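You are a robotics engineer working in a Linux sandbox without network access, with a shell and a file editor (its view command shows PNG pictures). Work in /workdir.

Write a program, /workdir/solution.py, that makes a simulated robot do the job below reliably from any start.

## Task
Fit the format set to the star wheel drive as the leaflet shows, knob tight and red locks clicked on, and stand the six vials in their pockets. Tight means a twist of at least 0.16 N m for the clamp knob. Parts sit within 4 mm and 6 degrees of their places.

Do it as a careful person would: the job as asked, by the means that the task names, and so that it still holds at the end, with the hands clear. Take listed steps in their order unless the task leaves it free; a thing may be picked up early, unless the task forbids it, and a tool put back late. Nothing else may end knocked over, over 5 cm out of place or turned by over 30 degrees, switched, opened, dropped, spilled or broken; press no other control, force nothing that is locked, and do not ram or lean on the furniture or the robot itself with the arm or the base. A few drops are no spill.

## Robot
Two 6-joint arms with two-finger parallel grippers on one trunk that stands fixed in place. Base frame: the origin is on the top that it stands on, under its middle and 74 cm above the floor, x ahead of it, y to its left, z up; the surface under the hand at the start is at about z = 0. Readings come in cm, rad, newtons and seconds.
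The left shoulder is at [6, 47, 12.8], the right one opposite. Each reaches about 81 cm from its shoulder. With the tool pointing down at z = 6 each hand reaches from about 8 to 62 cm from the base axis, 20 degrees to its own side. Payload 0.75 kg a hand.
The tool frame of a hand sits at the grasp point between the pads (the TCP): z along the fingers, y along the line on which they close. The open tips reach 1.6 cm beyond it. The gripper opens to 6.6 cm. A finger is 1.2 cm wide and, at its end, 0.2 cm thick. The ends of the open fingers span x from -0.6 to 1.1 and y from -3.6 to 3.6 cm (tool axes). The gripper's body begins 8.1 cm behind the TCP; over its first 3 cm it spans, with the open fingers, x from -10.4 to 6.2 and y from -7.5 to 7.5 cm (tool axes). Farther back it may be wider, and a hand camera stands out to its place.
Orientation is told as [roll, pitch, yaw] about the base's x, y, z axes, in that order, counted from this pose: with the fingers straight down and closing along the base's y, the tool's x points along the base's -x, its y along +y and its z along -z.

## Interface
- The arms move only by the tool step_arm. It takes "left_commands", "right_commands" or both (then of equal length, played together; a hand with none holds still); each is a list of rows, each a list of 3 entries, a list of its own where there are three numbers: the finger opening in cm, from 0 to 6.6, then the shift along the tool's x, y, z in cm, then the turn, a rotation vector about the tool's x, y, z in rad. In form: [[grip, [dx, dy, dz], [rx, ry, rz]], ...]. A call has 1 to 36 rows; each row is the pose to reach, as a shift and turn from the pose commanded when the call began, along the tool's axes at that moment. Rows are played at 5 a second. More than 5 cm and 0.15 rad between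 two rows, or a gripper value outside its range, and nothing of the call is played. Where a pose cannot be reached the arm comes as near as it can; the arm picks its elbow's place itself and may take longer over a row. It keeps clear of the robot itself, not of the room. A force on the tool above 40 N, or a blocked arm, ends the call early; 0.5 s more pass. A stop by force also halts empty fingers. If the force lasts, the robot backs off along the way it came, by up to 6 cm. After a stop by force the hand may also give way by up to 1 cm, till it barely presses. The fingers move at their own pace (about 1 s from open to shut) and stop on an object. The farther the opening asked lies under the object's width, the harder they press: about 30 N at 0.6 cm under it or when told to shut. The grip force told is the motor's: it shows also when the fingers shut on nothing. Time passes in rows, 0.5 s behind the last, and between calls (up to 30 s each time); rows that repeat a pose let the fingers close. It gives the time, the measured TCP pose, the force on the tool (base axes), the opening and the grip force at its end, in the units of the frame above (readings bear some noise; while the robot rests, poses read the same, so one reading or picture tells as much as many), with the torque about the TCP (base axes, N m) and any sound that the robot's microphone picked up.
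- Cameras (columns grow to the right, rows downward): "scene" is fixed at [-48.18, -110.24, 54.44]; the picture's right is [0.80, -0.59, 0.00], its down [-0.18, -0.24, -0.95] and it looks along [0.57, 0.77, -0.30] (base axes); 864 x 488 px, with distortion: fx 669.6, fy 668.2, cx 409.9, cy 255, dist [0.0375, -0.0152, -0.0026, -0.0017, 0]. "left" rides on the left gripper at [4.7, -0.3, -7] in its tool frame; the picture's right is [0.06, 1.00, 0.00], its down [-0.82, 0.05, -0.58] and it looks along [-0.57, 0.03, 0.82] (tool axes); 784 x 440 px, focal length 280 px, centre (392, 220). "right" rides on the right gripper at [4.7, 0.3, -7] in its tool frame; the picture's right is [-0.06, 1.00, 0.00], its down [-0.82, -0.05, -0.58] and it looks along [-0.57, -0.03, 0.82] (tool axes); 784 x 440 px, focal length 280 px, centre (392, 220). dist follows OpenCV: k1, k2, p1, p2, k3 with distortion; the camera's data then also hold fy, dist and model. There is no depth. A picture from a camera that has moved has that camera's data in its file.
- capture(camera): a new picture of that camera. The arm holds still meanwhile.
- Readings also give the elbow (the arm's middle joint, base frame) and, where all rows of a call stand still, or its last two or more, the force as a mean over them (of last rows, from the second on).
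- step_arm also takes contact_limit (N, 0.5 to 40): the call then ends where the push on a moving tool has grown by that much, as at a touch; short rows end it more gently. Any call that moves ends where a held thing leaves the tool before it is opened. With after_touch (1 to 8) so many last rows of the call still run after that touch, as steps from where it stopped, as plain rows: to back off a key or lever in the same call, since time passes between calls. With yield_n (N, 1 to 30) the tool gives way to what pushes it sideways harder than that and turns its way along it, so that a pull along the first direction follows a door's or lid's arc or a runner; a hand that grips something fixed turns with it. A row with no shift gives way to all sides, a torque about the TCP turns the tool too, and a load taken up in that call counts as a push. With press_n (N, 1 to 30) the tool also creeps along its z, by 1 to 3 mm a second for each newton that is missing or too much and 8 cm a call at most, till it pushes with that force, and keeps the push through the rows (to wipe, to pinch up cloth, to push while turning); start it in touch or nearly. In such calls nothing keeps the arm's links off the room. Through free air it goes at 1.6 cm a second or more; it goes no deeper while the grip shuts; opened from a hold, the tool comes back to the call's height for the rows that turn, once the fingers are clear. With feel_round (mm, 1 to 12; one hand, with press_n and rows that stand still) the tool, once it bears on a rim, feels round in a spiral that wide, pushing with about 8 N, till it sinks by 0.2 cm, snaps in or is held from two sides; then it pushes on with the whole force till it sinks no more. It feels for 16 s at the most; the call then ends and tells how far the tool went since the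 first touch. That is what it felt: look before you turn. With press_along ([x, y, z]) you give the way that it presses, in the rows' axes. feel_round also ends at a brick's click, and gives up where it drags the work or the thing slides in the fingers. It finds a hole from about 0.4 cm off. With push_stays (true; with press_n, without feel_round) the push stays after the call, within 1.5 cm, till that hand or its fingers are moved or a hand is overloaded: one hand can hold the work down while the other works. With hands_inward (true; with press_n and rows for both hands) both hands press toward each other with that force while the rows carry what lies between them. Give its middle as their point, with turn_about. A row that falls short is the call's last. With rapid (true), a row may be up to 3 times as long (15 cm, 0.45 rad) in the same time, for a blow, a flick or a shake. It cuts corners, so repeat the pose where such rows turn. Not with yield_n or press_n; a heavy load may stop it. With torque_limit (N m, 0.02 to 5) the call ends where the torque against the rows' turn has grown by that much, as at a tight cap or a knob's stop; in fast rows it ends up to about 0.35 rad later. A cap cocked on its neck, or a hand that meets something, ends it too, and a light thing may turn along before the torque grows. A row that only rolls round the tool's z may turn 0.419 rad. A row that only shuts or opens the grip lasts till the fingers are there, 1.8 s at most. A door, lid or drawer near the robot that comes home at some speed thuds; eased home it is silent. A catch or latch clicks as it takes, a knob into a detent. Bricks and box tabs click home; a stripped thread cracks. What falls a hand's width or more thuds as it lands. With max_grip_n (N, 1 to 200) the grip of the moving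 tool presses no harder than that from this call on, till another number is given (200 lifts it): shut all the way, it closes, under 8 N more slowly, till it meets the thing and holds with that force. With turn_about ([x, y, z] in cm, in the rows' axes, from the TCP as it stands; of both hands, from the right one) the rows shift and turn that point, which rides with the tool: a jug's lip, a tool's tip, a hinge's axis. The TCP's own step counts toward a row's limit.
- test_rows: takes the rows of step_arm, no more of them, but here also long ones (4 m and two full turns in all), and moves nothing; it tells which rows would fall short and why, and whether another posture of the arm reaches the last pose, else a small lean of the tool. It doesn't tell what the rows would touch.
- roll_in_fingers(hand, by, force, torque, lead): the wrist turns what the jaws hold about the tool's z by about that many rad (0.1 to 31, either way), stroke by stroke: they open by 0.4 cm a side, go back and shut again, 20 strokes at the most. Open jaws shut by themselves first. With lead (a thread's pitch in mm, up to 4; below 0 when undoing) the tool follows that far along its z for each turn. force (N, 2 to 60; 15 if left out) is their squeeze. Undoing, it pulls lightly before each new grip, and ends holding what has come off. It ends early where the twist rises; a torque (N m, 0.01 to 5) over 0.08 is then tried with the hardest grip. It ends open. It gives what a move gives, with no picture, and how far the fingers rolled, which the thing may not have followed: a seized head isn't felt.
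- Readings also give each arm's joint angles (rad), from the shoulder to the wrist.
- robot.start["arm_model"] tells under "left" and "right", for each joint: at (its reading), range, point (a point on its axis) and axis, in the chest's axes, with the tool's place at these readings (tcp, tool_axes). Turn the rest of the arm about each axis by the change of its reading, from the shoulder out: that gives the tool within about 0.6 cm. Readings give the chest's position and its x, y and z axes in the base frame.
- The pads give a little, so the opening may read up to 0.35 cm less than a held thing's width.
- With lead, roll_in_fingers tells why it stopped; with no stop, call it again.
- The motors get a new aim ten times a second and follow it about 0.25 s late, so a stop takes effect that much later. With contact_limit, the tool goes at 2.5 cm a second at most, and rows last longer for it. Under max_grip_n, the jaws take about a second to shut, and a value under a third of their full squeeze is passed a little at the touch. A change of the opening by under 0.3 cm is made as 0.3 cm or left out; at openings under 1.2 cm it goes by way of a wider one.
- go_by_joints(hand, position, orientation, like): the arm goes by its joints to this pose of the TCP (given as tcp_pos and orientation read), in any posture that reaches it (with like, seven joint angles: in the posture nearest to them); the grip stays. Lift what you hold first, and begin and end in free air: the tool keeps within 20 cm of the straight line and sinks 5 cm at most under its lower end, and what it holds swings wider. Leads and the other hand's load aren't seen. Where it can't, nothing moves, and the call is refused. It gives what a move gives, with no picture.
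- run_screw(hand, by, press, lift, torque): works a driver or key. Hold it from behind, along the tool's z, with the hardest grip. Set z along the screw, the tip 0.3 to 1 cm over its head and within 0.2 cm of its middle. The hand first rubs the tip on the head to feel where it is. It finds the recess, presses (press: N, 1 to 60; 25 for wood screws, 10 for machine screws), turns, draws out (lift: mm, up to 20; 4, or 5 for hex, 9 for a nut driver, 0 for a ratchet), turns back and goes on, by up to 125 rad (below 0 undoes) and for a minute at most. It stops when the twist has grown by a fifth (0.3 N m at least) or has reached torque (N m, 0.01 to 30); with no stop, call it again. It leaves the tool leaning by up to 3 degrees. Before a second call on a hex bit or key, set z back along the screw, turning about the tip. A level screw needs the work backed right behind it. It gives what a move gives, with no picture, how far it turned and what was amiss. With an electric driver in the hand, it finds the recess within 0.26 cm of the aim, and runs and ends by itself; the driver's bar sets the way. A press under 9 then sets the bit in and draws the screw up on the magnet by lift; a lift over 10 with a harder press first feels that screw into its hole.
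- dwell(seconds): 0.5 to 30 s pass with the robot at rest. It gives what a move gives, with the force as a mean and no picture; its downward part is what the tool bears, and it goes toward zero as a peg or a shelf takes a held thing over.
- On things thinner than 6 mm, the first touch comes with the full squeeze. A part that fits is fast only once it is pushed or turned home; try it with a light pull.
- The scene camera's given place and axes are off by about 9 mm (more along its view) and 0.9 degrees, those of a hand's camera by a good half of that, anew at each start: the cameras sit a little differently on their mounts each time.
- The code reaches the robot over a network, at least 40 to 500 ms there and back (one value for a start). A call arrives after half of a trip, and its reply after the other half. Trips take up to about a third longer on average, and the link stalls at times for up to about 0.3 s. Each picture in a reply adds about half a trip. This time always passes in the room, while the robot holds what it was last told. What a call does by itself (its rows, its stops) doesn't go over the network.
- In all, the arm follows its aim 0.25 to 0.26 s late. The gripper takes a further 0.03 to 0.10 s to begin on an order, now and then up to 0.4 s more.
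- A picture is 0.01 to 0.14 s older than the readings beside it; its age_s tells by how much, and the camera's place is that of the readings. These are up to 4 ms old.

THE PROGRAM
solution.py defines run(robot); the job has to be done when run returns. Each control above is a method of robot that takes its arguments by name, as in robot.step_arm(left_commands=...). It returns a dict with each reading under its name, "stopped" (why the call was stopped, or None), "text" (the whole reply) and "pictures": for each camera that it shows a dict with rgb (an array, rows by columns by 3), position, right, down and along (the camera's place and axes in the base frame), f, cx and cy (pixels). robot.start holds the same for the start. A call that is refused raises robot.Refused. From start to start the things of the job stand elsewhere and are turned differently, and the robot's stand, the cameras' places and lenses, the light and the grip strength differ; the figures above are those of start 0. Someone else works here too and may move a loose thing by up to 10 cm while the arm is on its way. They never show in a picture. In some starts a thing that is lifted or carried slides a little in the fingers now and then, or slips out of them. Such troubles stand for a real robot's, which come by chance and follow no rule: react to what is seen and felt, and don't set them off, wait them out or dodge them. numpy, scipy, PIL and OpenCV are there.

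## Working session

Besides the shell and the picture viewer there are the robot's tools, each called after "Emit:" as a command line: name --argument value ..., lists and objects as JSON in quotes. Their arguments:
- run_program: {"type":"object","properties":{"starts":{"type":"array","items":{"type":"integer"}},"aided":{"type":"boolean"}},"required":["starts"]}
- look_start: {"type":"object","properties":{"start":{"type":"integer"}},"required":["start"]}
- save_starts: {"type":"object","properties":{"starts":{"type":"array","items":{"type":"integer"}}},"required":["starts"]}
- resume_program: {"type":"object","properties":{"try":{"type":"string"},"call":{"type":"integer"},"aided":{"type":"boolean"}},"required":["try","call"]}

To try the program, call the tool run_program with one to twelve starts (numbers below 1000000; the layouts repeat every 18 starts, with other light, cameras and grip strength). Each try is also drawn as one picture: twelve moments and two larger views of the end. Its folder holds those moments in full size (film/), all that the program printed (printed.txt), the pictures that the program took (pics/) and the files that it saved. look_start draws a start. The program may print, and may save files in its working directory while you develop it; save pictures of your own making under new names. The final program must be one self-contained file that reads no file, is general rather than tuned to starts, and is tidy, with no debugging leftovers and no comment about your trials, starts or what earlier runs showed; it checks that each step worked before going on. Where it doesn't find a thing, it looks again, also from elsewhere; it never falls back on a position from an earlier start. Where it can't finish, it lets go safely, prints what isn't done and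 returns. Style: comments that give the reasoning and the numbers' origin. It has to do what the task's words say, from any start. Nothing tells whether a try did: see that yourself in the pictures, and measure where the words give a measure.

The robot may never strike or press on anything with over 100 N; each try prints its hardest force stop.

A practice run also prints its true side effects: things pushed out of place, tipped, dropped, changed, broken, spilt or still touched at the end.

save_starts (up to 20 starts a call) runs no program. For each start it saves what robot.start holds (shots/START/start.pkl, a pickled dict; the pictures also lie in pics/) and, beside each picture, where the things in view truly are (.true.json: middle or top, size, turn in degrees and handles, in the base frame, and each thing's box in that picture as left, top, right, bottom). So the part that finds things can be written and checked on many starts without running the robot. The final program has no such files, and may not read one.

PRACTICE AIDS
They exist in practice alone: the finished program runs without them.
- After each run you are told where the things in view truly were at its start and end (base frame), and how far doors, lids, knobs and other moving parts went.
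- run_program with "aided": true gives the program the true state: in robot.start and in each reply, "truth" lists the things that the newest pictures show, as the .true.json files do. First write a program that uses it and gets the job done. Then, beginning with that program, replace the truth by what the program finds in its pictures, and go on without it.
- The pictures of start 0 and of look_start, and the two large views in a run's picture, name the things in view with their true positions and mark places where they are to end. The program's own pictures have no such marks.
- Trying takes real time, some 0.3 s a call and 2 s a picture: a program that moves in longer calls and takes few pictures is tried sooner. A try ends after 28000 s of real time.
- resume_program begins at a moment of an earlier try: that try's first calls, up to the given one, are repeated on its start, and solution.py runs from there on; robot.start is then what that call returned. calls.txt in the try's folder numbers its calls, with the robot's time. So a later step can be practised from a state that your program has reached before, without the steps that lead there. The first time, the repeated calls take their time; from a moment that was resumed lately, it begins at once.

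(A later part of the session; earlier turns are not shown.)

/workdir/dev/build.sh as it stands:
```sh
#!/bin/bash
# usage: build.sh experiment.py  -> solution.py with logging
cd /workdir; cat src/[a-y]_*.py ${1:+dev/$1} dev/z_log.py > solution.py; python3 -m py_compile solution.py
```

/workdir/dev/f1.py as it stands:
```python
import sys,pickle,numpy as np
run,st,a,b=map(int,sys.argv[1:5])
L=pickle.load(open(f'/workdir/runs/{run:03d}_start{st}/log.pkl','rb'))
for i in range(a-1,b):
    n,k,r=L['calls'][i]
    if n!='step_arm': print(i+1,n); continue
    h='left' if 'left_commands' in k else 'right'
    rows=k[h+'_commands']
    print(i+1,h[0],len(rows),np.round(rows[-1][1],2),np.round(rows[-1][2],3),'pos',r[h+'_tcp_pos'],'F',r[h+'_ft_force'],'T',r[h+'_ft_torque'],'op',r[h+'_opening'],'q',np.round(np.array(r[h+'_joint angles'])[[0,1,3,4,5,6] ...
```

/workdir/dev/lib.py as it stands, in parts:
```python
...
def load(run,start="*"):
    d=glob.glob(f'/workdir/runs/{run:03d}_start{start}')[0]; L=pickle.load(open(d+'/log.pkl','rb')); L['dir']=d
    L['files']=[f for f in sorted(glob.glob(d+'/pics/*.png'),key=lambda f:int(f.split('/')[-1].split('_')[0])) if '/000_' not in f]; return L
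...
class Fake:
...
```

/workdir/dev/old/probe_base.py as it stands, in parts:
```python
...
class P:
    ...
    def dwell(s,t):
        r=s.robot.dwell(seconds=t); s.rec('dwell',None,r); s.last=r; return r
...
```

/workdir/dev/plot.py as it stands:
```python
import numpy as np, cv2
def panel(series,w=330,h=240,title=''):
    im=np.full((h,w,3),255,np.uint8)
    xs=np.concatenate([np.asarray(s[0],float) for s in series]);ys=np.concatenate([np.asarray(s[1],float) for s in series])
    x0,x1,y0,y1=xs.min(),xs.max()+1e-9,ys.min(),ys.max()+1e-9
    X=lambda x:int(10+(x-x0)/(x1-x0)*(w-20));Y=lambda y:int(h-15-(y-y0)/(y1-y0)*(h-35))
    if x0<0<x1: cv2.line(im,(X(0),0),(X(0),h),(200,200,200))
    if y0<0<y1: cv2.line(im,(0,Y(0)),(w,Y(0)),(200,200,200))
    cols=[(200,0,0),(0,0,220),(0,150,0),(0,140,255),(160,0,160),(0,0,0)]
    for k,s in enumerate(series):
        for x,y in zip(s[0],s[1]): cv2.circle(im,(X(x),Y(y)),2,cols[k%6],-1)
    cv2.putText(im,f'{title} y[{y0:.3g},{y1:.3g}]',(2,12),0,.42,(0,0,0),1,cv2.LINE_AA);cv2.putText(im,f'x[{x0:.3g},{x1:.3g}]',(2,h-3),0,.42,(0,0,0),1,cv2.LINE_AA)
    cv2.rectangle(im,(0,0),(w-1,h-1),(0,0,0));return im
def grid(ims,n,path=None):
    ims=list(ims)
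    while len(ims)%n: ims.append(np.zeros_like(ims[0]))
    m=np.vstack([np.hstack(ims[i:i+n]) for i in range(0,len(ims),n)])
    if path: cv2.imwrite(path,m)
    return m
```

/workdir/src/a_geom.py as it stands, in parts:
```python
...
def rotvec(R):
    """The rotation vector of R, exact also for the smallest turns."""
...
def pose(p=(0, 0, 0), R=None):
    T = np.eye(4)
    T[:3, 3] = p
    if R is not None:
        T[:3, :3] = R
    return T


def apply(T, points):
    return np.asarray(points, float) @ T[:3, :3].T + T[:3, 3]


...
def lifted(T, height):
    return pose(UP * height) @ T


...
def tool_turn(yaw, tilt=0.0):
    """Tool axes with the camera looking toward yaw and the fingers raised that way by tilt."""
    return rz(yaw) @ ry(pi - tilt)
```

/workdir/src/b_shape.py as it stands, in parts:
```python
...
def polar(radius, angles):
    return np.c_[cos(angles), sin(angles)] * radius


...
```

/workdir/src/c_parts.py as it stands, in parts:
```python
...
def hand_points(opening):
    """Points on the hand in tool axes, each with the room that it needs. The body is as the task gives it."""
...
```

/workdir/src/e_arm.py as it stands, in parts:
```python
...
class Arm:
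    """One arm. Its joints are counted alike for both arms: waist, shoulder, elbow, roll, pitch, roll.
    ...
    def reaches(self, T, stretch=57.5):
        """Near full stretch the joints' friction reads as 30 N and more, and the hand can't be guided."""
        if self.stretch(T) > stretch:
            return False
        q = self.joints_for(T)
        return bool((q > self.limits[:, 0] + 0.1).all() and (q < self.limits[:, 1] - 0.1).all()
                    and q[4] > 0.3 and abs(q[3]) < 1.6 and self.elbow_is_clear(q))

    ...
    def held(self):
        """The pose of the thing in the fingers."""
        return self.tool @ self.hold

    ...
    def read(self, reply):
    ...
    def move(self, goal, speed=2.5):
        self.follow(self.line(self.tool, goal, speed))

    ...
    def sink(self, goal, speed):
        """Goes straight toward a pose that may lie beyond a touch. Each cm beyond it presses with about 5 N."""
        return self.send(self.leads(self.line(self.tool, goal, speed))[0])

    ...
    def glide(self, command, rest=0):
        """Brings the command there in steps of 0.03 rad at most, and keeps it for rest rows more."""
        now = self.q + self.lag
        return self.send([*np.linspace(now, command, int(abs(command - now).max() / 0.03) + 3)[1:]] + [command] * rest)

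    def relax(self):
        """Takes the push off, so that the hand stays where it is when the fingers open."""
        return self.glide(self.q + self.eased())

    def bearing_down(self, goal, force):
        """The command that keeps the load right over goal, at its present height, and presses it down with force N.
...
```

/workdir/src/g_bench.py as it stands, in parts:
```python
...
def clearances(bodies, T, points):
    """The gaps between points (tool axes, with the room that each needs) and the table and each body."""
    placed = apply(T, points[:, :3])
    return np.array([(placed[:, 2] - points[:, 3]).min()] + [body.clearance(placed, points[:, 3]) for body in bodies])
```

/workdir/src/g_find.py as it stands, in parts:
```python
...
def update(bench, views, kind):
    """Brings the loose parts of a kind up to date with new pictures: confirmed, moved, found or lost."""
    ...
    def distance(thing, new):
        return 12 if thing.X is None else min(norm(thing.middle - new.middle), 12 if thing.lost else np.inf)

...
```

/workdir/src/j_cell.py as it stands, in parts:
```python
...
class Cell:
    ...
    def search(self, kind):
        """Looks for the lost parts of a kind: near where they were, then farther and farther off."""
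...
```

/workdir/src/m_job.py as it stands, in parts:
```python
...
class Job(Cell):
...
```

```bash
cd /workdir/dev; cat ../src/j_cell.py; grep -A12 "== lock call 323" ../runs/019_start14/out.txt | cut -c1-250; python3 f1.py 19 14 323 332 | cut -c1-200
```

```text
# ---------------------------------------------------------------- looking around

# Looks at the drive for calibration: distance, turn from the arm's own bearing, tilt, and row in the picture.
# They differ widely in posture, so that each joint's error shows.
DRIVE_LOOKS = [(36, -0.4, 0.1, 100), (30, 0, 0.3, 90), (24, 0.6, 0.25, 120), (24, -1.0, 0, 90),
               (22, -0.5, 0.45, 110), (22, 0.1, 0.15, 70), (28, 0.9, 0, 130), (26, -1.3, 0.35, 100)]


class Cell:
    """The two arms at the table: getting about, and finding out where everything is."""

    def __init__(self, robot):
        self.arms = [Arm(robot, 'left'), Arm(robot, 'right')]
        self.calibration = Calibration(self.arms)
        self.bench = Bench(self.arms, self.calibration)
        self.out = None                # the arm that is away from its rest; only one is at a time
        self.lookout = None

    # -- getting about

    @staticmethod
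    def rest_pose(arm):
        return pose(arm.shoulder + [26, 0, 13], tool_turn(0))

    def travel(self, arm, goal, rise=0.0, opening=None):
        """Takes an arm to goal on a clear way, after the other one has gone to its rest."""
        if self.out not in (None, arm):
            self.travel(self.out, self.rest_pose(self.out))
        self.out = arm
        if opening:
            arm.grip = opening
        bodies = self.bench.bodies(without=arm.load)
        path = way_to(arm, bodies, goal, rise)
        if path is None:
            # Every place can be reached from the rest pose, though not always from every other.
            arm.follow(way_to(arm, bodies, self.rest_pose(arm), rise) or [])
            path = way_to(arm, bodies, goal)
        if path is None:
            raise Trouble(f'the {arm.name} arm has no clear way')
        arm.follow(path)

    # -- finding the drive

    def look_at_drive(self, arm, distance, turn, tilt, row):
        """A picture of the drive, or, until it is found, of the table's middle between the arms."""
        found = self.calibration.place is not None
        middle = self.bench.drive[:3, 3] + UP * 2 if found else np.array([34, 0, 1.2])
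        bearing = heading(middle - arm.shoulder)
        # Where the arm is too short, the hand stays farther back and looks more ahead.
        for k in range(30):
            T = viewpoint(arm, middle, distance, bearing - arm.side * turn * 0.9 ** k, tilt + 0.05 * k, row + 6 * k)
            if arm.reaches(T):
                break
        arm.follow(arm.swing(arm.q, arm.joints_for(T)))
        view = arm.look()
        self.calibration.add_fingers(view)
        arm.place(view)
        # The grids span what the errors still allow: a few degrees at the wrist are 6 cm on the table.
        sightings = sum(s[0] is arm for s in self.calibration.sightings)
        reach, pitch, turns = (12, 0.7, 6) if not found else (6, 0.6, 3) if sightings < 2 else (1.2, 0.3, 1)
        centre = self.bench.drive if found else pose(middle * [1, 1, 0])
        steps = np.arange(-reach, reach + 0.01, pitch)
        poses = [nudge(centre, [x, y, 0, 0, 0, 0.05 * k]) for x in steps for y in steps for k in range(-turns, turns + 1)]
        fit = max((Fit([view], PLATE, X, [1.5] * 3 + [0.05] * 3, spreads=(6, 4, 3, 3, 2, 1.5, 1))
                   for X in best_places(view, PLATE, poses, 4, 12 if sightings < 2 else 4)), key=lambda f: f.quality)
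        if fit.quality > 0.6:
            self.calibration.add_drive(view, fit)
        return view

    def calibrate(self):
        """Finds the drive and the arms' errors. All these poses are well above everything on the table."""
        views = []
        for arm in self.arms:
            arm.follow(arm.swing(arm.q, arm.joints_for(self.rest_pose(arm))))
        for arm in self.arms:
            for k, look in enumerate(DRIVE_LOOKS * 2):
                sightings = sum(s[0] is arm for s in self.calibration.sightings)
                if k >= len(DRIVE_LOOKS) and sightings >= 6:
                    break
                views.append(self.look_at_drive(arm, *look))
            else:
                raise Trouble('the drive is not to be seen')
            self.out = arm
            if arm is self.arms[0]:
                arm.follow(arm.swing(arm.q, arm.joints_for(self.rest_pose(arm))))
        return [view.arm.place(view) for view in views]

    # -- finding the parts

    def look_at(self, wanted, most, earlier=()):
        """Pictures of the wanted spots, from above."""
        views = []
        for arm, T in self.lookout.plan(wanted, most, earlier):
            self.travel(arm, T, opening=OPEN)
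            views.append(arm.look())
        return views

    def survey(self):
        """Finds the drive, the leaflet, the board and the parts."""
        bench, views = self.bench, self.calibrate()
        # The leaflet stands behind the drive.
        bench.leaflet = max((Fit(views, LEAFLET, bench.drive @ pose([x, 0, 0]), [2, 2, 0.05, 0.002, 0.002, 0.05],
                                 spreads=(8, 6, 4, 3, 2, 1.5, 1)) for x in (15, 17, 19, 21)), key=lambda fit: fit.quality).X
        self.lookout = Lookout(bench, [views[0], views[-1]])
        seen = [self.lookout.covered(view, view.camera) for view in views]
        for arm in self.arms:
            # Most of what a camera sees of the table is bare.
            arm.grey = np.median(np.vstack([view.sample(view.project(self.lookout.spots[covered])[None])[0]
                                            for view, covered in zip(views, seen) if view.arm is arm and covered.any()]), 0)
        views += self.look_at(~np.any(seen, 0), 12)
        boards = [fit for view in views for fit in scan(view, bench, BOARD)]
        if boards:
            bench.board = max(boards, key=lambda fit: fit.quality ** 3 * fit.count).X
        for kind in KINDS:
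            update(bench, views, kind)

    def search(self, kind):
        """Looks for the lost parts of a kind: near where they were, then farther and farther off."""
        views, spots = [], self.lookout.spots
        for radius, most in ((5, 1), (13, 2), (13, 2), (30, 5), (200, 14)):
            lost = [t for t in self.bench.loose(kind) if t.lost]
            if lost:
                near = [norm(spots - t.X[:3, 3], axis=1) < radius + t.X[2, 3] for t in lost if t.X is not None]
                if near or radius > 100:
                    new = self.look_at(np.any(near, 0) if radius < 100 else np.ones(len(spots), bool), most, views)
                    update(self.bench, new, kind)
                    views += new
        for thing in self.bench.loose(kind):
            thing.sought = thing.lost


== lock call 323 t780
 take c323 p76 lock r tilt -30 cost 13 at [1.5 -6.9 0.0] to [38.2 -6.4 4.2] seen [-0.7 -1.3 0.0 0.2 -0.0 -0.0] down [1.7 -0.5 -1.5] open 2.05
lock: the right arm was held up (None)
lock: a move was refused (row 4 steps farther than a row can; nothing moved)
lock: a move was refused (row 4 steps farther than a row can; nothing moved)
lock: a move was refused (row 4 steps farther than a row can; nothing moved)
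lock: a move was refused (row 4 steps farther than a row can; nothing moved)
giving up: the lock could not be fitted
not done: lock, vial, vial, vial, vial, vial, vial
end t802 cpu232 heard [(284, 'snap'), (300, 'snap'), (316, 'snap')]
323 capture
324 r 27 [16.88 17.13  4.02] [-0.519  0.366  1.978] pos [4.1, -9.92, 9.79] F [0.8, 2.4, 6.8] T [-0.31, 0.02, 0.13] op 6.57 q [ 1.48 -0.1   2.23  0.49  0.61  2.11]  
325 capture
326 r 9 [-0.81 -0.42  8.87] [ 0.006  0.006 -0.006] pos [2.28, -7.5, 1.17] F [0.2, -11.4, 4.8] T [-0.23, 0.1, 0.21] op 3.27 q [1.53 0.18 2.24 0.8  0.37 1.8 ]  
327 r 1 [0. 0. 0.] [-0. -0.  0.] pos [2.23, -7.43, 1.15] F [1.1, -10.5, 4.1] T [-0.22, 0.21, 0.11] op 2.05 q [1.54 0.18 2.24 0.78 0.36 1.82]  
328 r 25 [-15.13  31.14 -14.17] [-0.035 -0.038  0.103] pos [2.16, -7.51, 1.31] F [-0.6, -1.8, -9.4] T [0.24, -0.1, -0.16] op 2.05 q [1.54 0.18 2.23 0.73 0.39 1.88]  
329 r 29 [-22.56 -29.8  -44.35] [ 0.158 -0.638 -0.682] pos [6.71, -37.13, 27.1] F [-0.4, 1.0, -8.5] T [0.08, 0.19, 0.12] op 6.57 q [ 2.35 -1.02  2.18 -0.4   1.88  3.06]  Traceback (most recent call last):
  File "/workdir/dev/f1.py", line 5, in <module>
    n,k,r=L['calls'][i]
          ~~~~~~~~~~^^^
IndexError: list index out of range
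```

```bash
cd /workdir/dev; python3 - <<'E'
import pickle,numpy as np
L=pickle.load(open('/workdir/runs/019_start14/log.pkl','rb'))
for i in (327,328): 
    n,k,r=L['calls'][i]; t=r['text']; print(i+1, t[t.index('chest axes'):]); print(r['time_s'], L['calls'][i-1][2]['time_s'])
    print(np.round([[x[0],*x[1],*x[2]] for x in k['right_commands']],2)[:30:1 if i==327 else 4])
print(L['start']['arm_model']['right']['range'])
E
tail -12 ../runs/019_start14/calls.txt | cut -c1-200
```

```text
328 chest axes: [[1.0, 0.0, 0.0], [0.0, 1.0, 0.0], [0.0, 0.0, 1.0]]
796.7 795.7
[[ 0.000e+00  1.620e+00  2.800e-01 -2.370e+00 -1.000e-02  2.000e-02
  -0.000e+00]
 [ 0.000e+00  2.770e+00  4.200e-01 -4.310e+00 -1.000e-02  2.000e-02
  -0.000e+00]
 [ 0.000e+00  2.770e+00  4.200e-01 -4.310e+00 -1.000e-02  2.000e-02
  -0.000e+00]
 [ 0.000e+00  3.610e+00  4.700e-01 -5.740e+00 -1.000e-02  2.000e-02
  -0.000e+00]
 [ 0.000e+00  4.780e+00  3.600e-01 -7.550e+00 -1.000e-02  3.000e-02
  -1.000e-02]
 [ 0.000e+00  5.840e+00  4.400e-01 -9.400e+00 -1.000e-02  3.000e-02
  -0.000e+00]
 [ 0.000e+00  6.660e+00  5.000e-01 -1.083e+01 -1.000e-02  3.000e-02
  -0.000e+00]
 [ 0.000e+00  6.140e+00  2.500e+00 -1.029e+01 -1.000e-02  1.000e-02
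   1.000e-02]
 [ 0.000e+00  5.800e+00  4.450e+00 -1.019e+01 -1.000e-02 -0.000e+00
   2.000e-02]
 [ 0.000e+00  5.460e+00  6.560e+00 -1.041e+01 -1.000e-02 -1.000e-02
   3.000e-02]
 [ 0.000e+00  4.940e+00  8.870e+00 -1.071e+01 -1.000e-02 -2.000e-02
   3.000e-02]
 [ 0.000e+00  4.200e+00  1.136e+01 -1.109e+01 -2.000e-02 -2.000e-02
   4.000e-02]
 [ 0.000e+00  3.210e+00  1.398e+01 -1.158e+01 -2.000e-02 -3.000e-02
   5.000e-02]
 [ 0.000e+00  1.940e+00  1.667e+01 -1.218e+01 -2.000e-02 -3.000e-02
   6.000e-02]
 [ 0.000e+00  4.300e-01  1.931e+01 -1.288e+01 -3.000e-02 -4.000e-02
   6.000e-02]
 [ 0.000e+00 -1.300e+00  2.181e+01 -1.365e+01 -3.000e-02 -4.000e-02
   7.000e-02]
 [ 0.000e+00 -3.150e+00  2.409e+01 -1.448e+01 -3.000e-02 -4.000e-02
   8.000e-02]
 [ 0.000e+00 -5.060e+00  2.610e+01 -1.532e+01 -3.000e-02 -4.000e-02
   8.000e-02]
 [ 0.000e+00 -6.960e+00  2.784e+01 -1.615e+01 -4.000e-02 -4.000e-02
   9.000e-02]
 [ 0.000e+00 -8.820e+00  2.932e+01 -1.697e+01 -4.000e-02 -4.000e-02
   9.000e-02]
 [ 0.000e+00 -1.065e+01  3.060e+01 -1.776e+01 -4.000e-02 -3.000e-02
   1.000e-01]
 [ 0.000e+00 -1.249e+01  3.173e+01 -1.855e+01 -4.000e-02 -3.000e-02
   1.000e-01]
 [ 0.000e+00 -1.395e+01  3.131e+01 -1.616e+01 -4.000e-02 -4.000e-02
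   1.000e-01]
 [ 0.000e+00 -1.513e+01  3.114e+01 -1.417e+01 -4.000e-02 -4.000e-02
   1.000e-01]
 [ 0.000e+00 -1.513e+01  3.114e+01 -1.417e+01 -4.000e-02 -4.000e-02
   1.000e-01]]
329 chest axes: [[1.0, 0.0, 0.0], [0.0, 1.0, 0.0], [0.0, 0.0, 1.0]]
802.5 796.7
[[ 6.600e+00  4.400e-01 -2.600e-01 -3.080e+00 -3.000e-02 -4.000e-02
   6.000e-02]
 [ 6.600e+00  4.800e+00 -3.440e+00 -1.617e+01 -1.600e-01 -1.200e-01
   2.500e-01]
 [ 6.600e+00  5.300e-01 -4.600e+00 -2.298e+01 -2.300e-01 -1.300e-01
   1.100e-01]
 [ 6.600e+00 -6.000e+00 -7.660e+00 -3.069e+01 -2.800e-01 -2.600e-01
  -6.000e-02]
 [ 6.600e+00 -1.298e+01 -1.396e+01 -3.828e+01 -2.500e-01 -4.600e-01
  -2.800e-01]
 [ 6.600e+00 -1.816e+01 -2.127e+01 -4.267e+01 -1.000e-01 -6.100e-01
  -4.700e-01]
 [ 6.600e+00 -2.151e+01 -2.718e+01 -4.410e+01  8.000e-02 -6.400e-01
  -6.200e-01]
 [ 6.600e+00 -2.256e+01 -2.980e+01 -4.435e+01  1.600e-01 -6.400e-01
  -6.800e-01]]
[[-3.05433, 3.05433], [-1.81514, 1.22173], [0.0, 0.0], [0.03491, 3.10669], [-3.05433, 3.05433], [-1.8326, 2.19911], [-3.05433, 3.05433]]
318 773.3 s capture
319 774.9 s step_arm
320 776.0 s step_arm
321 778.4 s step_arm
322 779.8 s step_arm
323 780.1 s capture
324 791.0 s step_arm
325 791.3 s capture
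326 794.5 s step_arm
327 795.7 s step_arm
328 796.7 s step_arm
329 802.5 s step_arm
```

```bash
cd /workdir/dev; python3 - <<'E'
import pickle,numpy as np
L=pickle.load(open('/workdir/runs/019_start14/log.pkl','rb'))
n,k,r=L['calls'][327]; print(r['text']); print({a:b for a,b in r.items() if a not in ('text','truth') and not a.startswith('left')})
n,k,r=L['calls'][326]; print(r['right_grip_force'])
E
ls ../runs/019_start14/film | tail -3; ls ../runs/019_start14/pics | tail -4
```

```text
time_s: 796.7
left_tcp_pos: [31.65, 47.06, 25.7]
left_orientation: [-0.047, 0.002, 0.019]
left_ft_force: [3.0, -0.7, 0.4]
left_ft_torque: [0.06, -0.03, 0.04]
left_opening: 6.61
left_grip_force: 0.0
left_joint angles: [-0.04, -0.333, 0.0, 1.819, 0.047, 1.66, -0.016]
left_elbow: [1.81, 46.8, 43.1]
right_tcp_pos: [2.16, -7.51, 1.31]
right_orientation: [0.037, 0.496, -0.963]
right_ft_force: [-0.6, -1.8, -9.4]
right_ft_torque: [0.24, -0.1, -0.16]
right_opening: 2.05
right_grip_force: 30.1
right_joint angles: [1.539, 0.182, 0.0, 2.231, 0.73, 0.391, 1.876]
right_elbow: [6.3, -35.7, 41.21]
right hand out of reach, approached as far as the arm can: row 1 (row 1: the arm would meet the robot's body; short by 1.5 cm and 0.017 rad)
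right joints allow a turn about the tool's z of: [0.524, 0.0]
chest position: [0.0, 0.01, 12.79]
chest axes: [[1.0, 0.0, 0.0], [0.0, 1.0, 0.0], [0.0, 0.0, 1.0]]
{'stopped': None, 'time_s': 796.7, 'right_tcp_pos': [2.16, -7.51, 1.31], 'right_orientation': [0.037, 0.496, -0.963], 'right_ft_force': [-0.6, -1.8, -9.4], 'right_ft_torque': [0.24, -0.1, -0.16], 'right_opening': 2.05, 'right_grip_force': 30.1, 'right_joint angles': [1.539, 0.182, 0.0, 2.231, 0.73, 0.391, 1.876], 'right_elbow': [6.3, -35.7, 41.21], 'right hand out of reach, approached as far as the arm can': "row 1 (row 1: the arm would meet the robot's body; short by 1.5 cm and 0.017 rad)", "right joints allow a turn about the tool's z of": [0.524, 0.0], 'chest position': [0.0, 0.01, 12.79], 'chest axes': [[1.0, 0.0, 0.0], [0.0, 1.0, 0.0], [0.0, 0.0, 1.0]], 'pictures': {}}
29.6
09_542s.png
10_671s.png
11_803s.png
369_right.json
369_right.png
372_right.json
372_right.png
```

```bash
cd /workdir/dev; cat ../src/g_bench.py; grep -n "def hand_points" -A32 ../src/*.py | cut -d- -f3- | cut -c1-200; grep -l "out of reach" ../runs/01[89]*/log.pkl
```

```text
# ---------------------------------------------------------------- what stands where

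class Thing:
    """A part. While it is lost, X is where it was last known to be, or None."""

    def __init__(self, kind, X=None):
        self.kind, self.X = kind, X
        self.lost, self.sought, self.fitted = X is None, False, False

    @property
    def middle(self):
        return apply(self.X, UP * self.kind.height / 2)


class Seat:
    """Where a part goes on the drive. It is brought in above top, and meets the fit at mouth."""

    def __init__(self, kind, X, mouth, top=None):
        self.kind, self.X, self.mouth, self.top = kind, X, mouth, top or mouth
        self.thing = None


def seats_on(drive):
    """The seats in the leaflet's order."""
    seats = [Seat(kind, lifted(drive, z), SHAFT_TOP, STUD_TOP) for kind, z in ((RING, PLATE_TOP), (WHEEL, 2.0), (WHEEL, 4.2))]
    seats += [Seat(WASHER, lifted(drive, 6.4), STUD_TOP), Seat(KNOB, lifted(drive, KNOB_START), STUD_TOP)]
    seats += [Seat(GUIDE, drive @ pose([0, side * GUIDE_CIRCLE, 2.8], rz(side * pi / 2)), POST_TOP) for side in (1, -1)]
    seats += [Seat(LOCK, drive @ pose([*post, 4.2]), POST_TOP) for post in POSTS]
    pockets = polar(POCKET_CIRCLE, np.radians([45, 90, 135, -45, -90, -135]))
    return seats + [Seat(VIAL, drive @ pose([*pocket, PLATE_TOP]), 5.0) for pocket in pockets]


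class Body:
    """Something in the way: prisms at a pose, and the room to be left around them."""

    def __init__(self, prisms, X, room=0.0):
        self.prisms, self.X, self.room, self.back = prisms, X, room, inv(X)
        corners = np.vstack([np.c_[p.a, np.full(len(p.a), z)] for p in prisms for z in (p.z0, p.z1)])
        self.low, self.high = corners.min(0), corners.max(0)

    def clearance(self, points, needs):
        """The least gap to points that need so much room each; gaps over 3 cm don't matter."""
        local = apply(self.back, points)
        reach = (needs + self.room + 3)[:, None]
        near = ((local > self.low - reach) & (local < self.high + reach)).all(1)
        if not near.any():
            return 3.0
        return min((prism.distance(local[near]) - needs[near]).min() for prism in self.prisms) - self.room


class Bench:
    """The table with all that is known to stand on it."""

    def __init__(self, arms, calibration):
        self.calibration = calibration
        self.things = [Thing(kind) for kind in KINDS for _ in range(kind.count)]
        self.leaflet = self.board = None
        # The robot itself: a mast that leans back from a round foot, and each arm's plate and waist.
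        self.robot = [Body([Cylinder(4.7, 0, 5), Cylinder(3.5, 5, 12)], pose(), 0.6),
                      Body([Cylinder(2.2, 0, 60)], pose([0, 0, 10], ry(-0.42)), 2.5)]
        self.robot += [Body([Cylinder(10.5, 0, 1.2), Cylinder(7.5, 0, 9), Cylinder(6.5, 9, 22)],
                            pose(arm.shoulder * [1, 1, 0]), 0.6) for arm in arms]

    @property
    def drive(self):
        return self.calibration.drive

    def loose(self, kind=None):
        return [t for t in self.things if not t.fitted and kind in (None, t.kind)]

    def known(self, without=None):
        return [t for t in self.things if t.X is not None and t is not without]

    def on_table(self, points, border=0.0):
        """The table is 80 by 120 cm, and the drive stands 37 cm from its far edge."""
        x, y, _ = np.moveaxis(apply(inv(self.drive), points), -1, 0)
        return (x > border - 43) & (x < 37 - border) & (abs(y) < 60 - border)

    def behind_drive(self, point):
        """Once the drive is built up, the hand hardly fits between it and the leaflet."""
        x, y, _ = apply(inv(self.drive), point)
        return 0 < x < 22 and abs(y) < 13

    def in_the_way(self, thing):
        on_plate = PLATE[0].beside(apply(inv(self.drive) @ thing.X, thing.kind.skin)).min() < -0.5
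        return on_plate or self.behind_drive(thing.middle)

    def fixtures(self):
        """Walls stand just beyond the table's far and left edges."""
        bodies = [Body(PLATE[:-4], self.drive),
                  Body([Prism(rectangle(20, 100), 0, 90)], self.drive @ pose([57, 0, 0])),
                  Body([Prism(rectangle(100, 20), 0, 90)], self.drive @ pose([0, 84, 0]))]
        if self.leaflet is not None:
            bodies.append(Body(LEAFLET_BULK, self.leaflet @ pose(R=rx(pi / 2)), 0.3))
        if self.board is not None:
            bodies.append(Body(BOARD.solid, self.board))
        return bodies + self.robot

    def bodies(self, without=None):
        return self.fixtures() + [Body(t.kind.solid, t.X) for t in self.known(without)]

    def relief(self, kind):
        """The heights of the flat tops on which a part of this kind may lie, and a function that looks them up."""
        flat = [(PLATE[:1], self.drive)] + [(BOARD.solid[:1], self.board)] * (self.board is not None)
        flat += [(t.kind.solid, t.X) for t in self.known() if t.kind in (WHEEL, GUIDE) and t.kind is not kind and not t.lost]
        tops = [(round(X[2, 3] + prism.z1, 1), prism, X) for model, X in flat for prism in model]
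        heights = np.zeros((600, 600))     # 4 cells a cm, around the drive

        def cells(points):
            return np.clip((points[:, :2] - self.drive[:2, 3]) * 4 + 300, 0, 599).astype(np.int32)

        for z, prism, X in sorted(tops, key=lambda top: top[0]):
            cv2.fillPoly(heights, [cells(apply(X, np.c_[prism.loops[0], 0 * prism.loops[0][:, 0]]))], z)
        return {0, *(z for z, _, _ in tops)}, lambda points: heights[tuple(cells(points).T[::-1])]

    def in_sight(self, points, eye):
        """Which points lie over the table, not behind the leaflet or the robot, and where the camera sees
        them at 5 pixels a cm or more and from over 22 degrees up; flatter than that, any edge looks like a disc."""
        far = norm(points - eye, axis=1)
        good = self.on_table(points) & (far < 52) & (eye[2] - points[:, 2] > 0.38 * far)
        for body in [body for body in self.fixtures() if body.prisms is LEAFLET_BULK] + self.robot:
            for prism in body.prisms:
                good[good] = ~prism.hides(apply(body.back, points[good]), apply(body.back, eye))
        return good

    def screens(self, without=None):
        """What may hide a part's edges."""
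        return [(PLATE[:-4], self.drive)] + [(t.kind.solid, t.X) for t in self.known(without) if not t.lost]


def clearances(bodies, T, points):
    """The gaps between points (tool axes, with the room that each needs) and the table and each body."""
    placed = apply(T, points[:, :3])
    return np.array([(placed[:, 2] - points[:, 3]).min()] + [body.clearance(placed, points[:, 3]) for body in bodies])


../src/c_parts.py:121:def hand_points(opening):
    """Points on the hand in tool axes, each with the room that it needs. The body is as the task gives it."""
    rows = []
    for z in (FINGER_TIP, 1.0, 0.3, -0.5, -1.3, -2.2, -3.3, -4.5, -6):
        back = FINGER_TIP - z
        for x in np.linspace(-0.2 - 0.36 * back, 0.85 + 0.2 * back, 3):
            for y in (0, min(0.2 + 0.43 * back, 3)):
                rows += [[x, side * (opening / 2 + y), z, 0.06 * back] for side in (-1, 1)]
    for x in np.linspace(-10.4, 6.2, 8):
        for y in np.linspace(-1, 1, 7) * (7.5 if abs(x) < 4 else 3):
            rows += [[x, y, z, 0.7] for z in (-8.1, -11.1, -14)]
    rows += [[0, 0, z, 6] for z in (-17, -20)]
    return np.array(rows)


../runs/019_start14/log.pkl
```

View /workdir/runs/019_start14/film/11_803s.png

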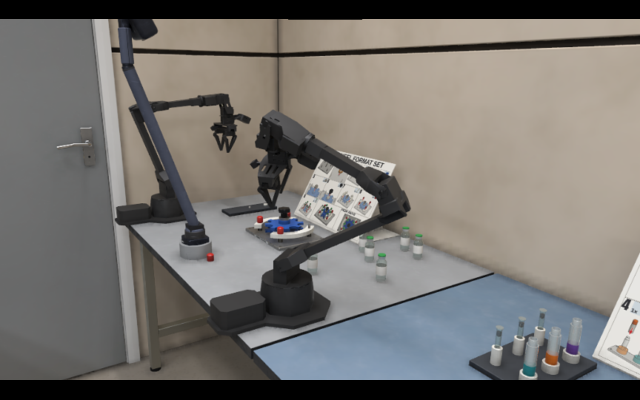

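```bash
cd /workdir/dev; python3 - <<'E' > res6.txt
from lib import *
L=load(19,'6'); S=L['snap'][-1]
print('ERR =',[np.round(a[0],6).tolist() for a in S['arms']])
print('BIAS =',[np.round(np.median(a[4],0),6).tolist() for a in S['arms']])
v=[v for v in L['views'] if v['call']==330][0]
print('HOLD =',np.round(inv(v['tool'])@[f for f in L['fits'] if f['views']==[L['views'].index(v)] and f['model']=='LOCK'][0]['X'],5).tolist()) if 0 else None
i=[k for k,v in enumerate(L['views']) if v['call']==330][0]
f=[f for f in L['fits'] if f['views']==[i]][0]
print('HOLD =',np.round(inv(L['views'][i]['tool'])@f['X'],5).tolist())
print('MODEL =',repr(L['start']['arm_model']))
E
cut -c1-200 res6.txt; cat > x_probe.py <<E

$(cat res6.txt)
def run(robot):
    if robot.start['time_s'] > 100: return pull_probe(robot)
    arms = [Arm(robot, 'left'), Arm(robot, 'right')]
    rng = np.random.default_rng(0); out = []
    for k in range(500):
        arm = arms[k % 2]
        # toward the mast
        bearing = rng.uniform(-0.3, 1.9) * arm.side; z = rng.choice([1.5, 4, 7, 10, 14, 20]); R = tool_turn(rng.uniform(-pi, pi), rng.uniform(-0.6, 0.6))
        Ts = [pose([*polar(r, bearing)[0], z], R) for r in np.arange(26, 4, -0.7)]
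        Ts = [T for T in Ts if arm.reaches(T)]
        if len(Ts) < 25: continue
        back = inv(arm.reading)
        rows = [[6.6 if k % 4 < 2 else 3.3, (back @ T)[:3, 3].tolist(), rotvec((back @ T)[:3, :3]).tolist()] for T in Ts]
        try: r = robot.test_rows(**{arm.name + '_commands': rows})
        except robot.Refused as e: print('refused', e); continue
        out.append((arm.name, Ts, rows[0][0], r['text']))
        if len(out) < 4: print({a: b for a, b in r.items()})
    pickle.dump(out, open('guard.pkl', 'wb'))

def pull_probe(robot):
    robot.start.setdefault('arm_model', MODEL)
    if 'chest position' not in robot.start:
        robot.start.update(robot.dwell(seconds=0.5))
    arm = Arm(robot, 'left'); arm.errors = np.array(ERR[0]); arm.biases = [np.array(BIAS[0])]; arm.hold = np.array(HOLD); arm.grip = 0; arm.width = 2.2
    arm.read(robot.start); arm.lag = np.array([0, 0.012, 0.012, 0, -0.01, 0])
    over = arm.held
    def truth():
        r = robot.capture(camera='left'); return [(t['centre'], t['tilt']) for t in r['truth'] if 'lock' in t['name'] and abs(t['centre'][0] - 32.2) < 1 and t['centre'][2] > 3]
    for rep in range(8):
        line = []
        for force in range(0, -25, -2):
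            arm.heard = ''; r = arm.glide(arm.bearing_down(over, force), rest=1)
            line.append('%d:%.2f%s' % (force, arm.held[2, 3], arm.heard))
            if arm.held[2, 3] > over[2, 3] + 0.7: break
        print('pull', ' '.join(line), arm.opening, truth())
        if arm.held[2, 3] < over[2, 3] + 0.5: break
        line = []
        if rep % 2:
            arm.relax(); arm.move(lifted(over, 0.9) @ inv(arm.hold), 1.0); arm.heard = ''
            arm.sink(lifted(over, -0.5) @ inv(arm.hold), 0.4); line.append('sink %.2f%s' % (arm.held[2, 3], arm.heard))
        for force in range(0, 15, 2):
            arm.heard = ''; r = arm.glide(arm.bearing_down(over, force), rest=1)
            line.append('%d:%.2f%s' % (force, arm.held[2, 3], arm.heard))
        print('push', ' '.join(line), arm.opening, truth())
E
./build.sh x_probe.py
```

```text
ERR = [[-0.00445, 0.010282, -0.013007, -0.048105, -0.059302, -0.004408, -0.159985, 0.535725, 0.642088, -0.00662, 0.002073, -0.005696, -0.004679, -0.027158, 0.179835, -0.002485, -0.00111], [0.00138, -7
BIAS = [[-0.10816, 0.103594, -0.030779, -0.000819, -0.00126, -0.001123], [-0.129219, -0.050101, -0.02523, 0.000949, -0.002445, -1.4e-05]]
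HOLD = [[-0.48578, 0.85797, -0.16705, 0.4178], [0.87079, 0.4916, -0.0074, 0.02687], [0.07578, -0.14906, -0.98592, 1.83757], [0.0, 0.0, 0.0, 1.0]]
MODEL = {'left': {'at': [0.87458, 0.12392, 0.0, 1.34635, 0.00035, 1.68232, 0.87284], 'range': [[-3.05433, 3.05433], [-1.81514, 1.22173], [0.0, 0.0], [0.03491, 3.10669], [-3.05433, 3.05433], [-1.8326, 
```

Emit:
run_program --starts '[14]' --aided true

```text
start 14: the program ran to its end; ended at 111 s after 393 calls; force stops 0; side effects: none; picture: runs/020_start14/film.png
truly, at the start (base frame, cm): bronze thrust ring middle [40.5, 47.8, 0.4], turned 21.0 degrees; thick steel washer middle [32.0, 47.5, 0.4], turned -53.0 degrees; star wheel middle [14.7, 15.6, 1.1], turned -102.0 degrees; star wheel middle [42.2, 23.5, 1.1], turned -110.0 degrees; curved guide middle [36.3, -17.6, 0.7], turned -91.0 degrees; curved guide middle [33.0, -25.2, 0.7], turned -90.0 degrees; test vial middle [37.1, -46.2, 3.9], turned 68.0 degrees; test vial middle [58.4, -39.1, 3.9], turned 23.0 degrees; test vial middle [47.6, -25.4, 3.9], turned -154.0 degrees; test vial middle [23.3, -32.0, 3.9], turned 134.0 degrees; test vial middle [43.9, -32.9, 3.9], turned 24.0 degrees; test vial middle [60.2, -31.4, 3.9], turned 28.0 degrees; clamp knob middle [21.0, 35.3, 1.6], turned 162.0 degrees; quick lock middle [45.9, 11.1, 1.1], turned -146.0 degrees; quick lock middle [1.9, -7.3, 1.1], turned -64.0 degrees; quick lock middle [2.7, -25.7, 1.1], turned -143.0 degrees
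truly, at the end (base frame, cm): bronze thrust ring middle [40.5, 47.8, 0.4], turned 21.0 degrees; thick steel washer middle [32.0, 47.5, 0.4], turned -53.0 degrees; star wheel middle [14.7, 15.6, 1.1], turned -102.0 degrees; star wheel middle [42.2, 23.5, 1.1], turned -110.0 degrees; curved guide middle [36.3, -17.6, 0.7], turned -91.0 degrees; curved guide middle [33.0, -25.2, 0.7], turned -90.0 degrees; test vial middle [37.1, -46.2, 3.9], turned 68.0 degrees; test vial middle [58.4, -39.1, 3.9], turned 23.0 degrees; test vial middle [47.6, -25.4, 3.9], turned -154.0 degrees; test vial middle [23.3, -32.0, 3.9], turned 134.0 degrees; test vial middle [43.9, -32.9, 3.9], turned 24.0 degrees; test vial middle [60.2, -31.4, 3.9], turned 28.0 degrees; clamp knob middle [21.0, 35.3, 1.6], turned 162.0 degrees; quick lock middle [45.9, 11.1, 1.1], turned -146.0 degrees; quick lock middle [1.9, -7.3, 1.1], turned -64.0 degrees; quick lock middle [2.7, -25.7, 1.1], turned -143.0 degrees
real 124 s; cpu 3 calls 393 pics 0
```

Emit:
resume_program --try "019_start6" --call 329 --aided true

```text
start 6: the program ran to its end; ended at 1034 s after 139 calls; force stops 3, the hardest at 40 N; side effects: fs guide0 is still touched; fs lock2 is still touched; picture: runs/021_start6/film.png
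truly, at the start (base frame, cm): bronze thrust ring middle [60.2, 42.7, 0.4], turned 54.0 degrees; thick steel washer middle [34.9, -1.4, 1.6], turned -106.0 degrees; star wheel middle [16.4, 16.3, 1.1], turned 169.0 degrees; star wheel middle [47.2, 18.5, 1.1], turned -110.0 degrees; curved guide middle [38.0, -23.7, 0.7], turned -90.0 degrees; curved guide middle [37.6, -33.0, 0.7], turned -92.0 degrees; test vial middle [18.3, -30.4, 3.9], turned 1.0 degrees; test vial middle [38.5, -40.7, 3.9], turned -70.0 degrees; test vial middle [7.6, -17.9, 3.9], turned 152.0 degrees; test vial middle [32.2, -41.2, 3.9], turned 6.0 degrees; test vial middle [50.7, -41.2, 3.9], turned 37.0 degrees; clamp knob middle [27.9, 38.6, 1.6], turned -126.0 degrees; quick lock middle [24.4, -14.5, 1.1], turned -116.0 degrees; quick lock middle [23.7, -6.9, 1.1], turned -58.0 degrees; quick lock middle [15.6, -8.1, 1.1], turned -24.0 degrees; quick lock middle [14.7, -19.7, 1.1], turned 100.0 degrees
truly, at the end (base frame, cm): thick steel washer middle [38.0, -3.9, 6.8], turned -83.0 degrees; star wheel middle [38.0, -4.0, 5.3], turned 180.0 degrees; star wheel middle [38.0, -4.0, 3.1], turned -90.0 degrees; curved guide middle [38.0, 3.6, 3.5], turned 91.0 degrees; curved guide middle [38.0, -11.5, 3.5], turned -90.0 degrees; test vial middle [18.3, -30.4, 3.9], turned 1.0 degrees; test vial middle [38.5, -40.7, 3.9], turned -70.0 degrees; test vial middle [7.6, -17.9, 3.9], turned 152.0 degrees; test vial middle [32.2, -41.2, 3.9], turned 6.0 degrees; test vial middle [50.7, -41.2, 3.9], turned 37.0 degrees; clamp knob middle [38.0, -4.0, 8.9], turned 163.0 degrees; quick lock middle [24.4, -14.5, 1.1], turned -116.0 degrees; quick lock middle [43.8, 3.4, 5.3], turned -26.0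 degrees; quick lock middle [31.4, 4.2, 5.6], turned -2.0 degrees; quick lock middle [14.7, -19.7, 1.1], turned 100.0 degrees; hub board middle [42.5, 32.5, 0.9], turned -90.0 degrees
real 180 s; cpu 1 calls 139 pics 16
```

```bash
cd /workdir/dev; cut -c1-420 ../runs/021_start6/out.txt; cut -c1-1500 ../runs/020_start14/out.txt | head -8
```

```text
pull 0:4.28snap -2:4.28 -4:4.26 -6:4.25 -8:4.43pop -10:4.87 -12:5.15 1.94 [([32.3, 3.3, 6.3], 1)]
   [call 15 step_arm stopped: stopped in row 3 (left hand): the force on the tool passed its limit at 40 N (the readings are from after the stop); the commanded pose is now the measured one ]
push 0:5.29 2:5.13 4:5.11 6:5.11 8:5.04 10:4.52 12:4.29snap 14:4.33 1.94 [([32.2, 3.4, 5.3], 0)]
pull 0:4.30 -2:4.27 -4:4.26 -6:4.24 -8:5.04pop -10:7.70 1.94 [([32.8, 2.6, 8.8], 4)]
push sink 4.30snap 0:4.29 2:4.31 4:4.30 6:4.31 8:4.31 10:4.30 12:4.31 14:4.31 1.94 [([32.2, 3.4, 5.3], 0)]
pull 0:4.27 -2:4.27 -4:4.25 -6:4.24 -8:4.63pop -10:4.83 -12:4.95 -14:5.07 1.94 [([32.3, 3.3, 6.2], 1)]
   [call 53 step_arm stopped: stopped in row 2 (left hand): the force on the tool passed its limit at 40 N (the readings are from after the stop); the commanded pose is now the measured one ]
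push 0:5.26 2:5.13 4:5.13 6:5.16 8:4.91 10:4.42 12:4.30snap 14:4.25 1.94 [([32.2, 3.4, 5.3], 0)]
pull 0:4.25 -2:4.25 -4:4.24 -6:4.22 -8:4.80pop -10:7.36 1.94 [([32.8, 2.6, 8.5], 4)]
   [call 71 step_arm stopped: stopped in row 3 (left hand): the force on the tool passed its limit at 40 N (the readings are from after the stop); the commanded pose is now the measured one ]
push sink 4.38 0:4.37 2:4.38 4:4.38 6:4.38 8:4.32snap 10:4.32 12:4.28 14:4.32 1.94 [([32.2, 3.4, 5.3], 0)]
pull 0:4.28 -2:4.28 -4:4.27 -6:4.22 -8:4.99pop -10:7.60 1.94 [([32.9, 2.7, 8.7], 4)]
push 0:8.05 2:8.15 4:8.16 6:7.23 8:5.62 10:5.56 12:5.42 14:5.25 1.94 [([31.4, 4.1, 6.4], 12)]
pull 0:5.14 1.94 [([31.4, 4.1, 6.4], 15)]
push sink 4.55 0:4.51 2:4.51 4:4.50 6:4.51 8:4.47 10:4.37 12:4.25 14:4.21 1.94 [([32.2, 3.5, 5.5], 9)]
pull 0:4.17 -2:4.19 -4:4.21 -6:4.26 -8:4.37 -10:4.60 -12:4.96 -14:8.26 1.94 []
push 0:8.65 2:8.77 4:8.80 6:7.55 8:5.83 10:4.90 12:4.12 14:4.12 1.94 []
pull 0:4.15 -2:4.34 -4:4.57 -6:4.92 -8:6.10 1.94 [([32.2, 3.4, 7.4], 57)]
push sink 4.52 0:4.55 2:4.55 4:4.55 6:4.56 8:4.57 10:4.56 12:4.53 14:4.41 1.94 [([31.5, 4.2, 5.7], 61)]
{'stopped': None, 'text': "left hand would fall short: row 24, 25, 26, 27, 28, 29, 30, 31, 32 (row 24: the arm would meet the robot's body; short by 0.6 cm and 0.0 rad; no clear posture reaches the last pose from here)", 'left hand would fall short': "row 24, 25, 26, 27, 28, 29, 30, 31, 32 (row 24: the arm would meet the robot's body; short by 0.6 cm and 0.0 rad; no clear posture reaches the last pose from here)", 'truth': [{'name': 'bronze thrust ring', 'centre': [40.5, 47.8, 0.4], 'size': [4.4, 4.4, 0.8], 'yaw': 21.0, 'tilt': 0, 'foot_top_z': [0.0, 0.8]}, {'name': 'thick steel washer', 'centre': [32.0, 47.5, 0.4], 'size': [3.8, 3.8, 0.8], 'yaw': -53.0, 'tilt':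 0, 'foot_top_z': [0.0, 0.8]}, {'name': 'star wheel', 'centre': [14.7, 15.6, 1.1], 'size': [13.2, 13.2, 2.2], 'yaw': -102.0, 'tilt': 0, 'foot_top_z': [0.0, 2.2]}, {'name': 'star wheel', 'centre': [42.2, 23.5, 1.1], 'size': [13.2, 13.2, 2.2], 'yaw': -110.0, 'tilt': 0, 'foot_top_z': [0.0, 2.2]}, {'name': 'curved guide', 'centre': [36.3, -17.6, 0.7], 'size': [6.1, 17.7, 1.4], 'yaw': -91.0, 'tilt': 0, 'foot_top_z': [0.0, 1.4]}, {'name': 'curved guide', 'centre': [33.0, -25.2, 0.7], 'size': [6.1, 17.7, 1.4], 'yaw': -90.0, 'tilt': 0, 'foot_top_z': [0.0, 1.4]}, {'name': 'test vial', 'centre': [37.1, -46.2, 3.9], 'size': [3.0, 3.0, 7.8], 'yaw': 68.0, 'tilt': 0, 'foot_top_z': [0.0, 7.8]}, {'name': 'test vial', 'centre': [58.4, -39.1, 3.9], 'size': [3.0, 3.0, 7.8], 'yaw': 23.0, 'tilt': 0, 'foot_top_z': [0.0, 7.8]}, {'name': 'tes
{'stopped': None, 'text': "right hand would fall short: row 26, 27, 28, 29, 30, 31, 32 (row 26: the arm would meet the robot's body; short by 0.4 cm and 0.0 rad; no clear posture reaches the last pose from here)", 'right hand would fall short': "row 26, 27, 28, 29, 30, 31, 32 (row 26: the arm would meet the robot's body; short by 0.4 cm and 0.0 rad; no clear posture reaches the last pose from here)", 'truth': [{'name': 'bronze thrust ring', 'centre': [40.5, 47.8, 0.4], 'size': [4.4, 4.4, 0.8], 'yaw': 21.0, 'tilt': 0, 'foot_top_z': [0.0, 0.8]}, {'name': 'thick steel washer', 'centre': [32.0, 47.5, 0.4], 'size': [3.8, 3.8, 0.8], 'yaw': -53.0, 'tilt': 0, 'foot_top_z': [0.0, 0.8]}, {'name': 'star wheel', 'centre': [14.7, 15.6, 1.1], 'size': [13.2, 13.2, 2.2], 'yaw': -102.0, 'tilt': 0, 'foot_top_z': [0.0, 2.2]}, {'name': 'star wheel', 'centre': [42.2, 23.5, 1.1], 'size': [13.2, 13.2, 2.2], 'yaw': -110.0, 'tilt': 0, 'foot_top_z': [0.0, 2.2]}, {'name': 'curved guide',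 'centre': [36.3, -17.6, 0.7], 'size': [6.1, 17.7, 1.4], 'yaw': -91.0, 'tilt': 0, 'foot_top_z': [0.0, 1.4]}, {'name': 'curved guide', 'centre': [33.0, -25.2, 0.7], 'size': [6.1, 17.7, 1.4], 'yaw': -90.0, 'tilt': 0, 'foot_top_z': [0.0, 1.4]}, {'name': 'test vial', 'centre': [37.1, -46.2, 3.9], 'size': [3.0, 3.0, 7.8], 'yaw': 68.0, 'tilt': 0, 'foot_top_z': [0.0, 7.8]}, {'name': 'test vial', 'centre': [58.4, -39.1, 3.9], 'size': [3.0, 3.0, 7.8], 'yaw': 23.0, 'tilt': 0, 'foot_top_z': [0.0, 7.8]}, {'name': 'test vial', 'cent
{'stopped': None, 'text': 'left hand would fall short: row 1, 2, 3, 4, 5, 6, 7, 8, 9, 10, 11, 12, 13, 14, 15, 16, 17, 18, 19, 20, 21, 22, 23, 24, 25, 26, 27, 28, 29, 30, 31, 32 (row 1: joint 6 at its end (1 is at the shoulder); short by 9.5 cm and 0.803 rad; no clear posture reaches the last pose from here)', 'left hand would fall short': 'row 1, 2, 3, 4, 5, 6, 7, 8, 9, 10, 11, 12, 13, 14, 15, 16, 17, 18, 19, 20, 21, 22, 23, 24, 25, 26, 27, 28, 29, 30, 31, 32 (row 1: joint 6 at its end (1 is at the shoulder); short by 9.5 cm and 0.803 rad; no clear posture reaches the last pose from here)', 'truth': [{'name': 'bronze thrust ring', 'centre': [40.5, 47.8, 0.4], 'size': [4.4, 4.4, 0.8], 'yaw': 21.0, 'tilt': 0, 'foot_top_z': [0.0, 0.8]}, {'name': 'thick steel washer', 'centre': [32.0, 47.5, 0.4], 'size': [3.8, 3.8, 0.8], 'yaw': -53.0, 'tilt': 0, 'foot_top_z': [0.0, 0.8]}, {'name': 'star wheel', 'centre': [14.7, 15.6, 1.1], 'size': [13.2, 13.2, 2.2], 'yaw': -102.0, 'tilt': 0, 'foot_top_z': [0.0, 2.2]}, {'name': 'star wheel', 'centre': [42.2, 23.5, 1.1], 'size': [13.2, 13.2, 2.2], 'yaw': -110.0, 'tilt': 0, 'foot_top_z': [0.0, 2.2]}, {'name': 'curved guide', 'centre': [36.3, -17.6, 0.7], 'size': [6.1, 17.7, 1.4], 'yaw': -91.0, 'tilt': 0, 'foot_top_z': [0.0, 1.4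]}, {'name': 'curved guide', 'centre': [33.0, -25.2, 0.7], 'size': [6.1, 17.7, 1.4], 'yaw': -90.0, 'tilt': 0, 'foot_top_z': [0.0, 1.4]}, {'name': 'test vial', 'centre': [37.1, -46.2, 3.9], 'size': [3.0, 3.0, 7.8], 'yaw': 68.0,
```

```bash
cd /workdir/dev; cat > g1.py <<'E'
from lib import *
import re
G=pickle.load(open('/workdir/runs/020_start14/guard.pkl','rb')); L=load(20,'14'); job=Job(Fake(L['start'])); b=job.bench
D=[]
for name,Ts,op,text in G:
    m=re.search(r'\(row (\d+): ([^;]*); short by ([\d.]+) cm',text)
    if not m: continue
    k=int(m.group(1))-1
    if 'body' not in m.group(2) or k==0: continue
    s=float(m.group(3)); T=Ts[k].copy(); d=Ts[k-1][:3,3]-Ts[k][:3,3]; T[:3,3]+=d/norm(d)*min(s,0.7)
    D.append((name,T,op))
pickle.dump(D,open('guardD.pkl','wb'))
print(len(G),len(D))
class Far(Body):
    def clearance(s,p,n): return min((pr.distance(apply(s.back,p))-n).min() for pr in s.prisms)-s.room
B=[Far(x.prisms,x.X,x.room) for x in b.robot[:2]]
C=np.array([[min(clearances(B,T,hand_points(op))[1:]),T[2,3],norm(T[:2,3]),op] for n,T,op in D])
for z in sorted(set(C[:,1].round(1))):
    c=C[abs(C[:,1]-z)<0.1]; print(z,len(c),np.percentile(c[:,0],[0,10,50,90,100]).round(1))
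E
python3 g1.py
```

```text
393 243
1.5 45 [-4.5 -4.3 -2.7 -1.6 -0.6]
4.0 45 [-5.5 -4.5 -3.6 -1.4  0.1]
7.0 54 [-5.3 -4.7 -3.4 -1.7 -0.7]
10.0 49 [-5.9 -4.8 -3.5 -2.2 -1.3]
14.0 36 [-5.3 -4.8 -3.1 -2.7 -2.3]
20.0 14 [-5.7 -4.6 -2.9 -1.8 -0.8]
```

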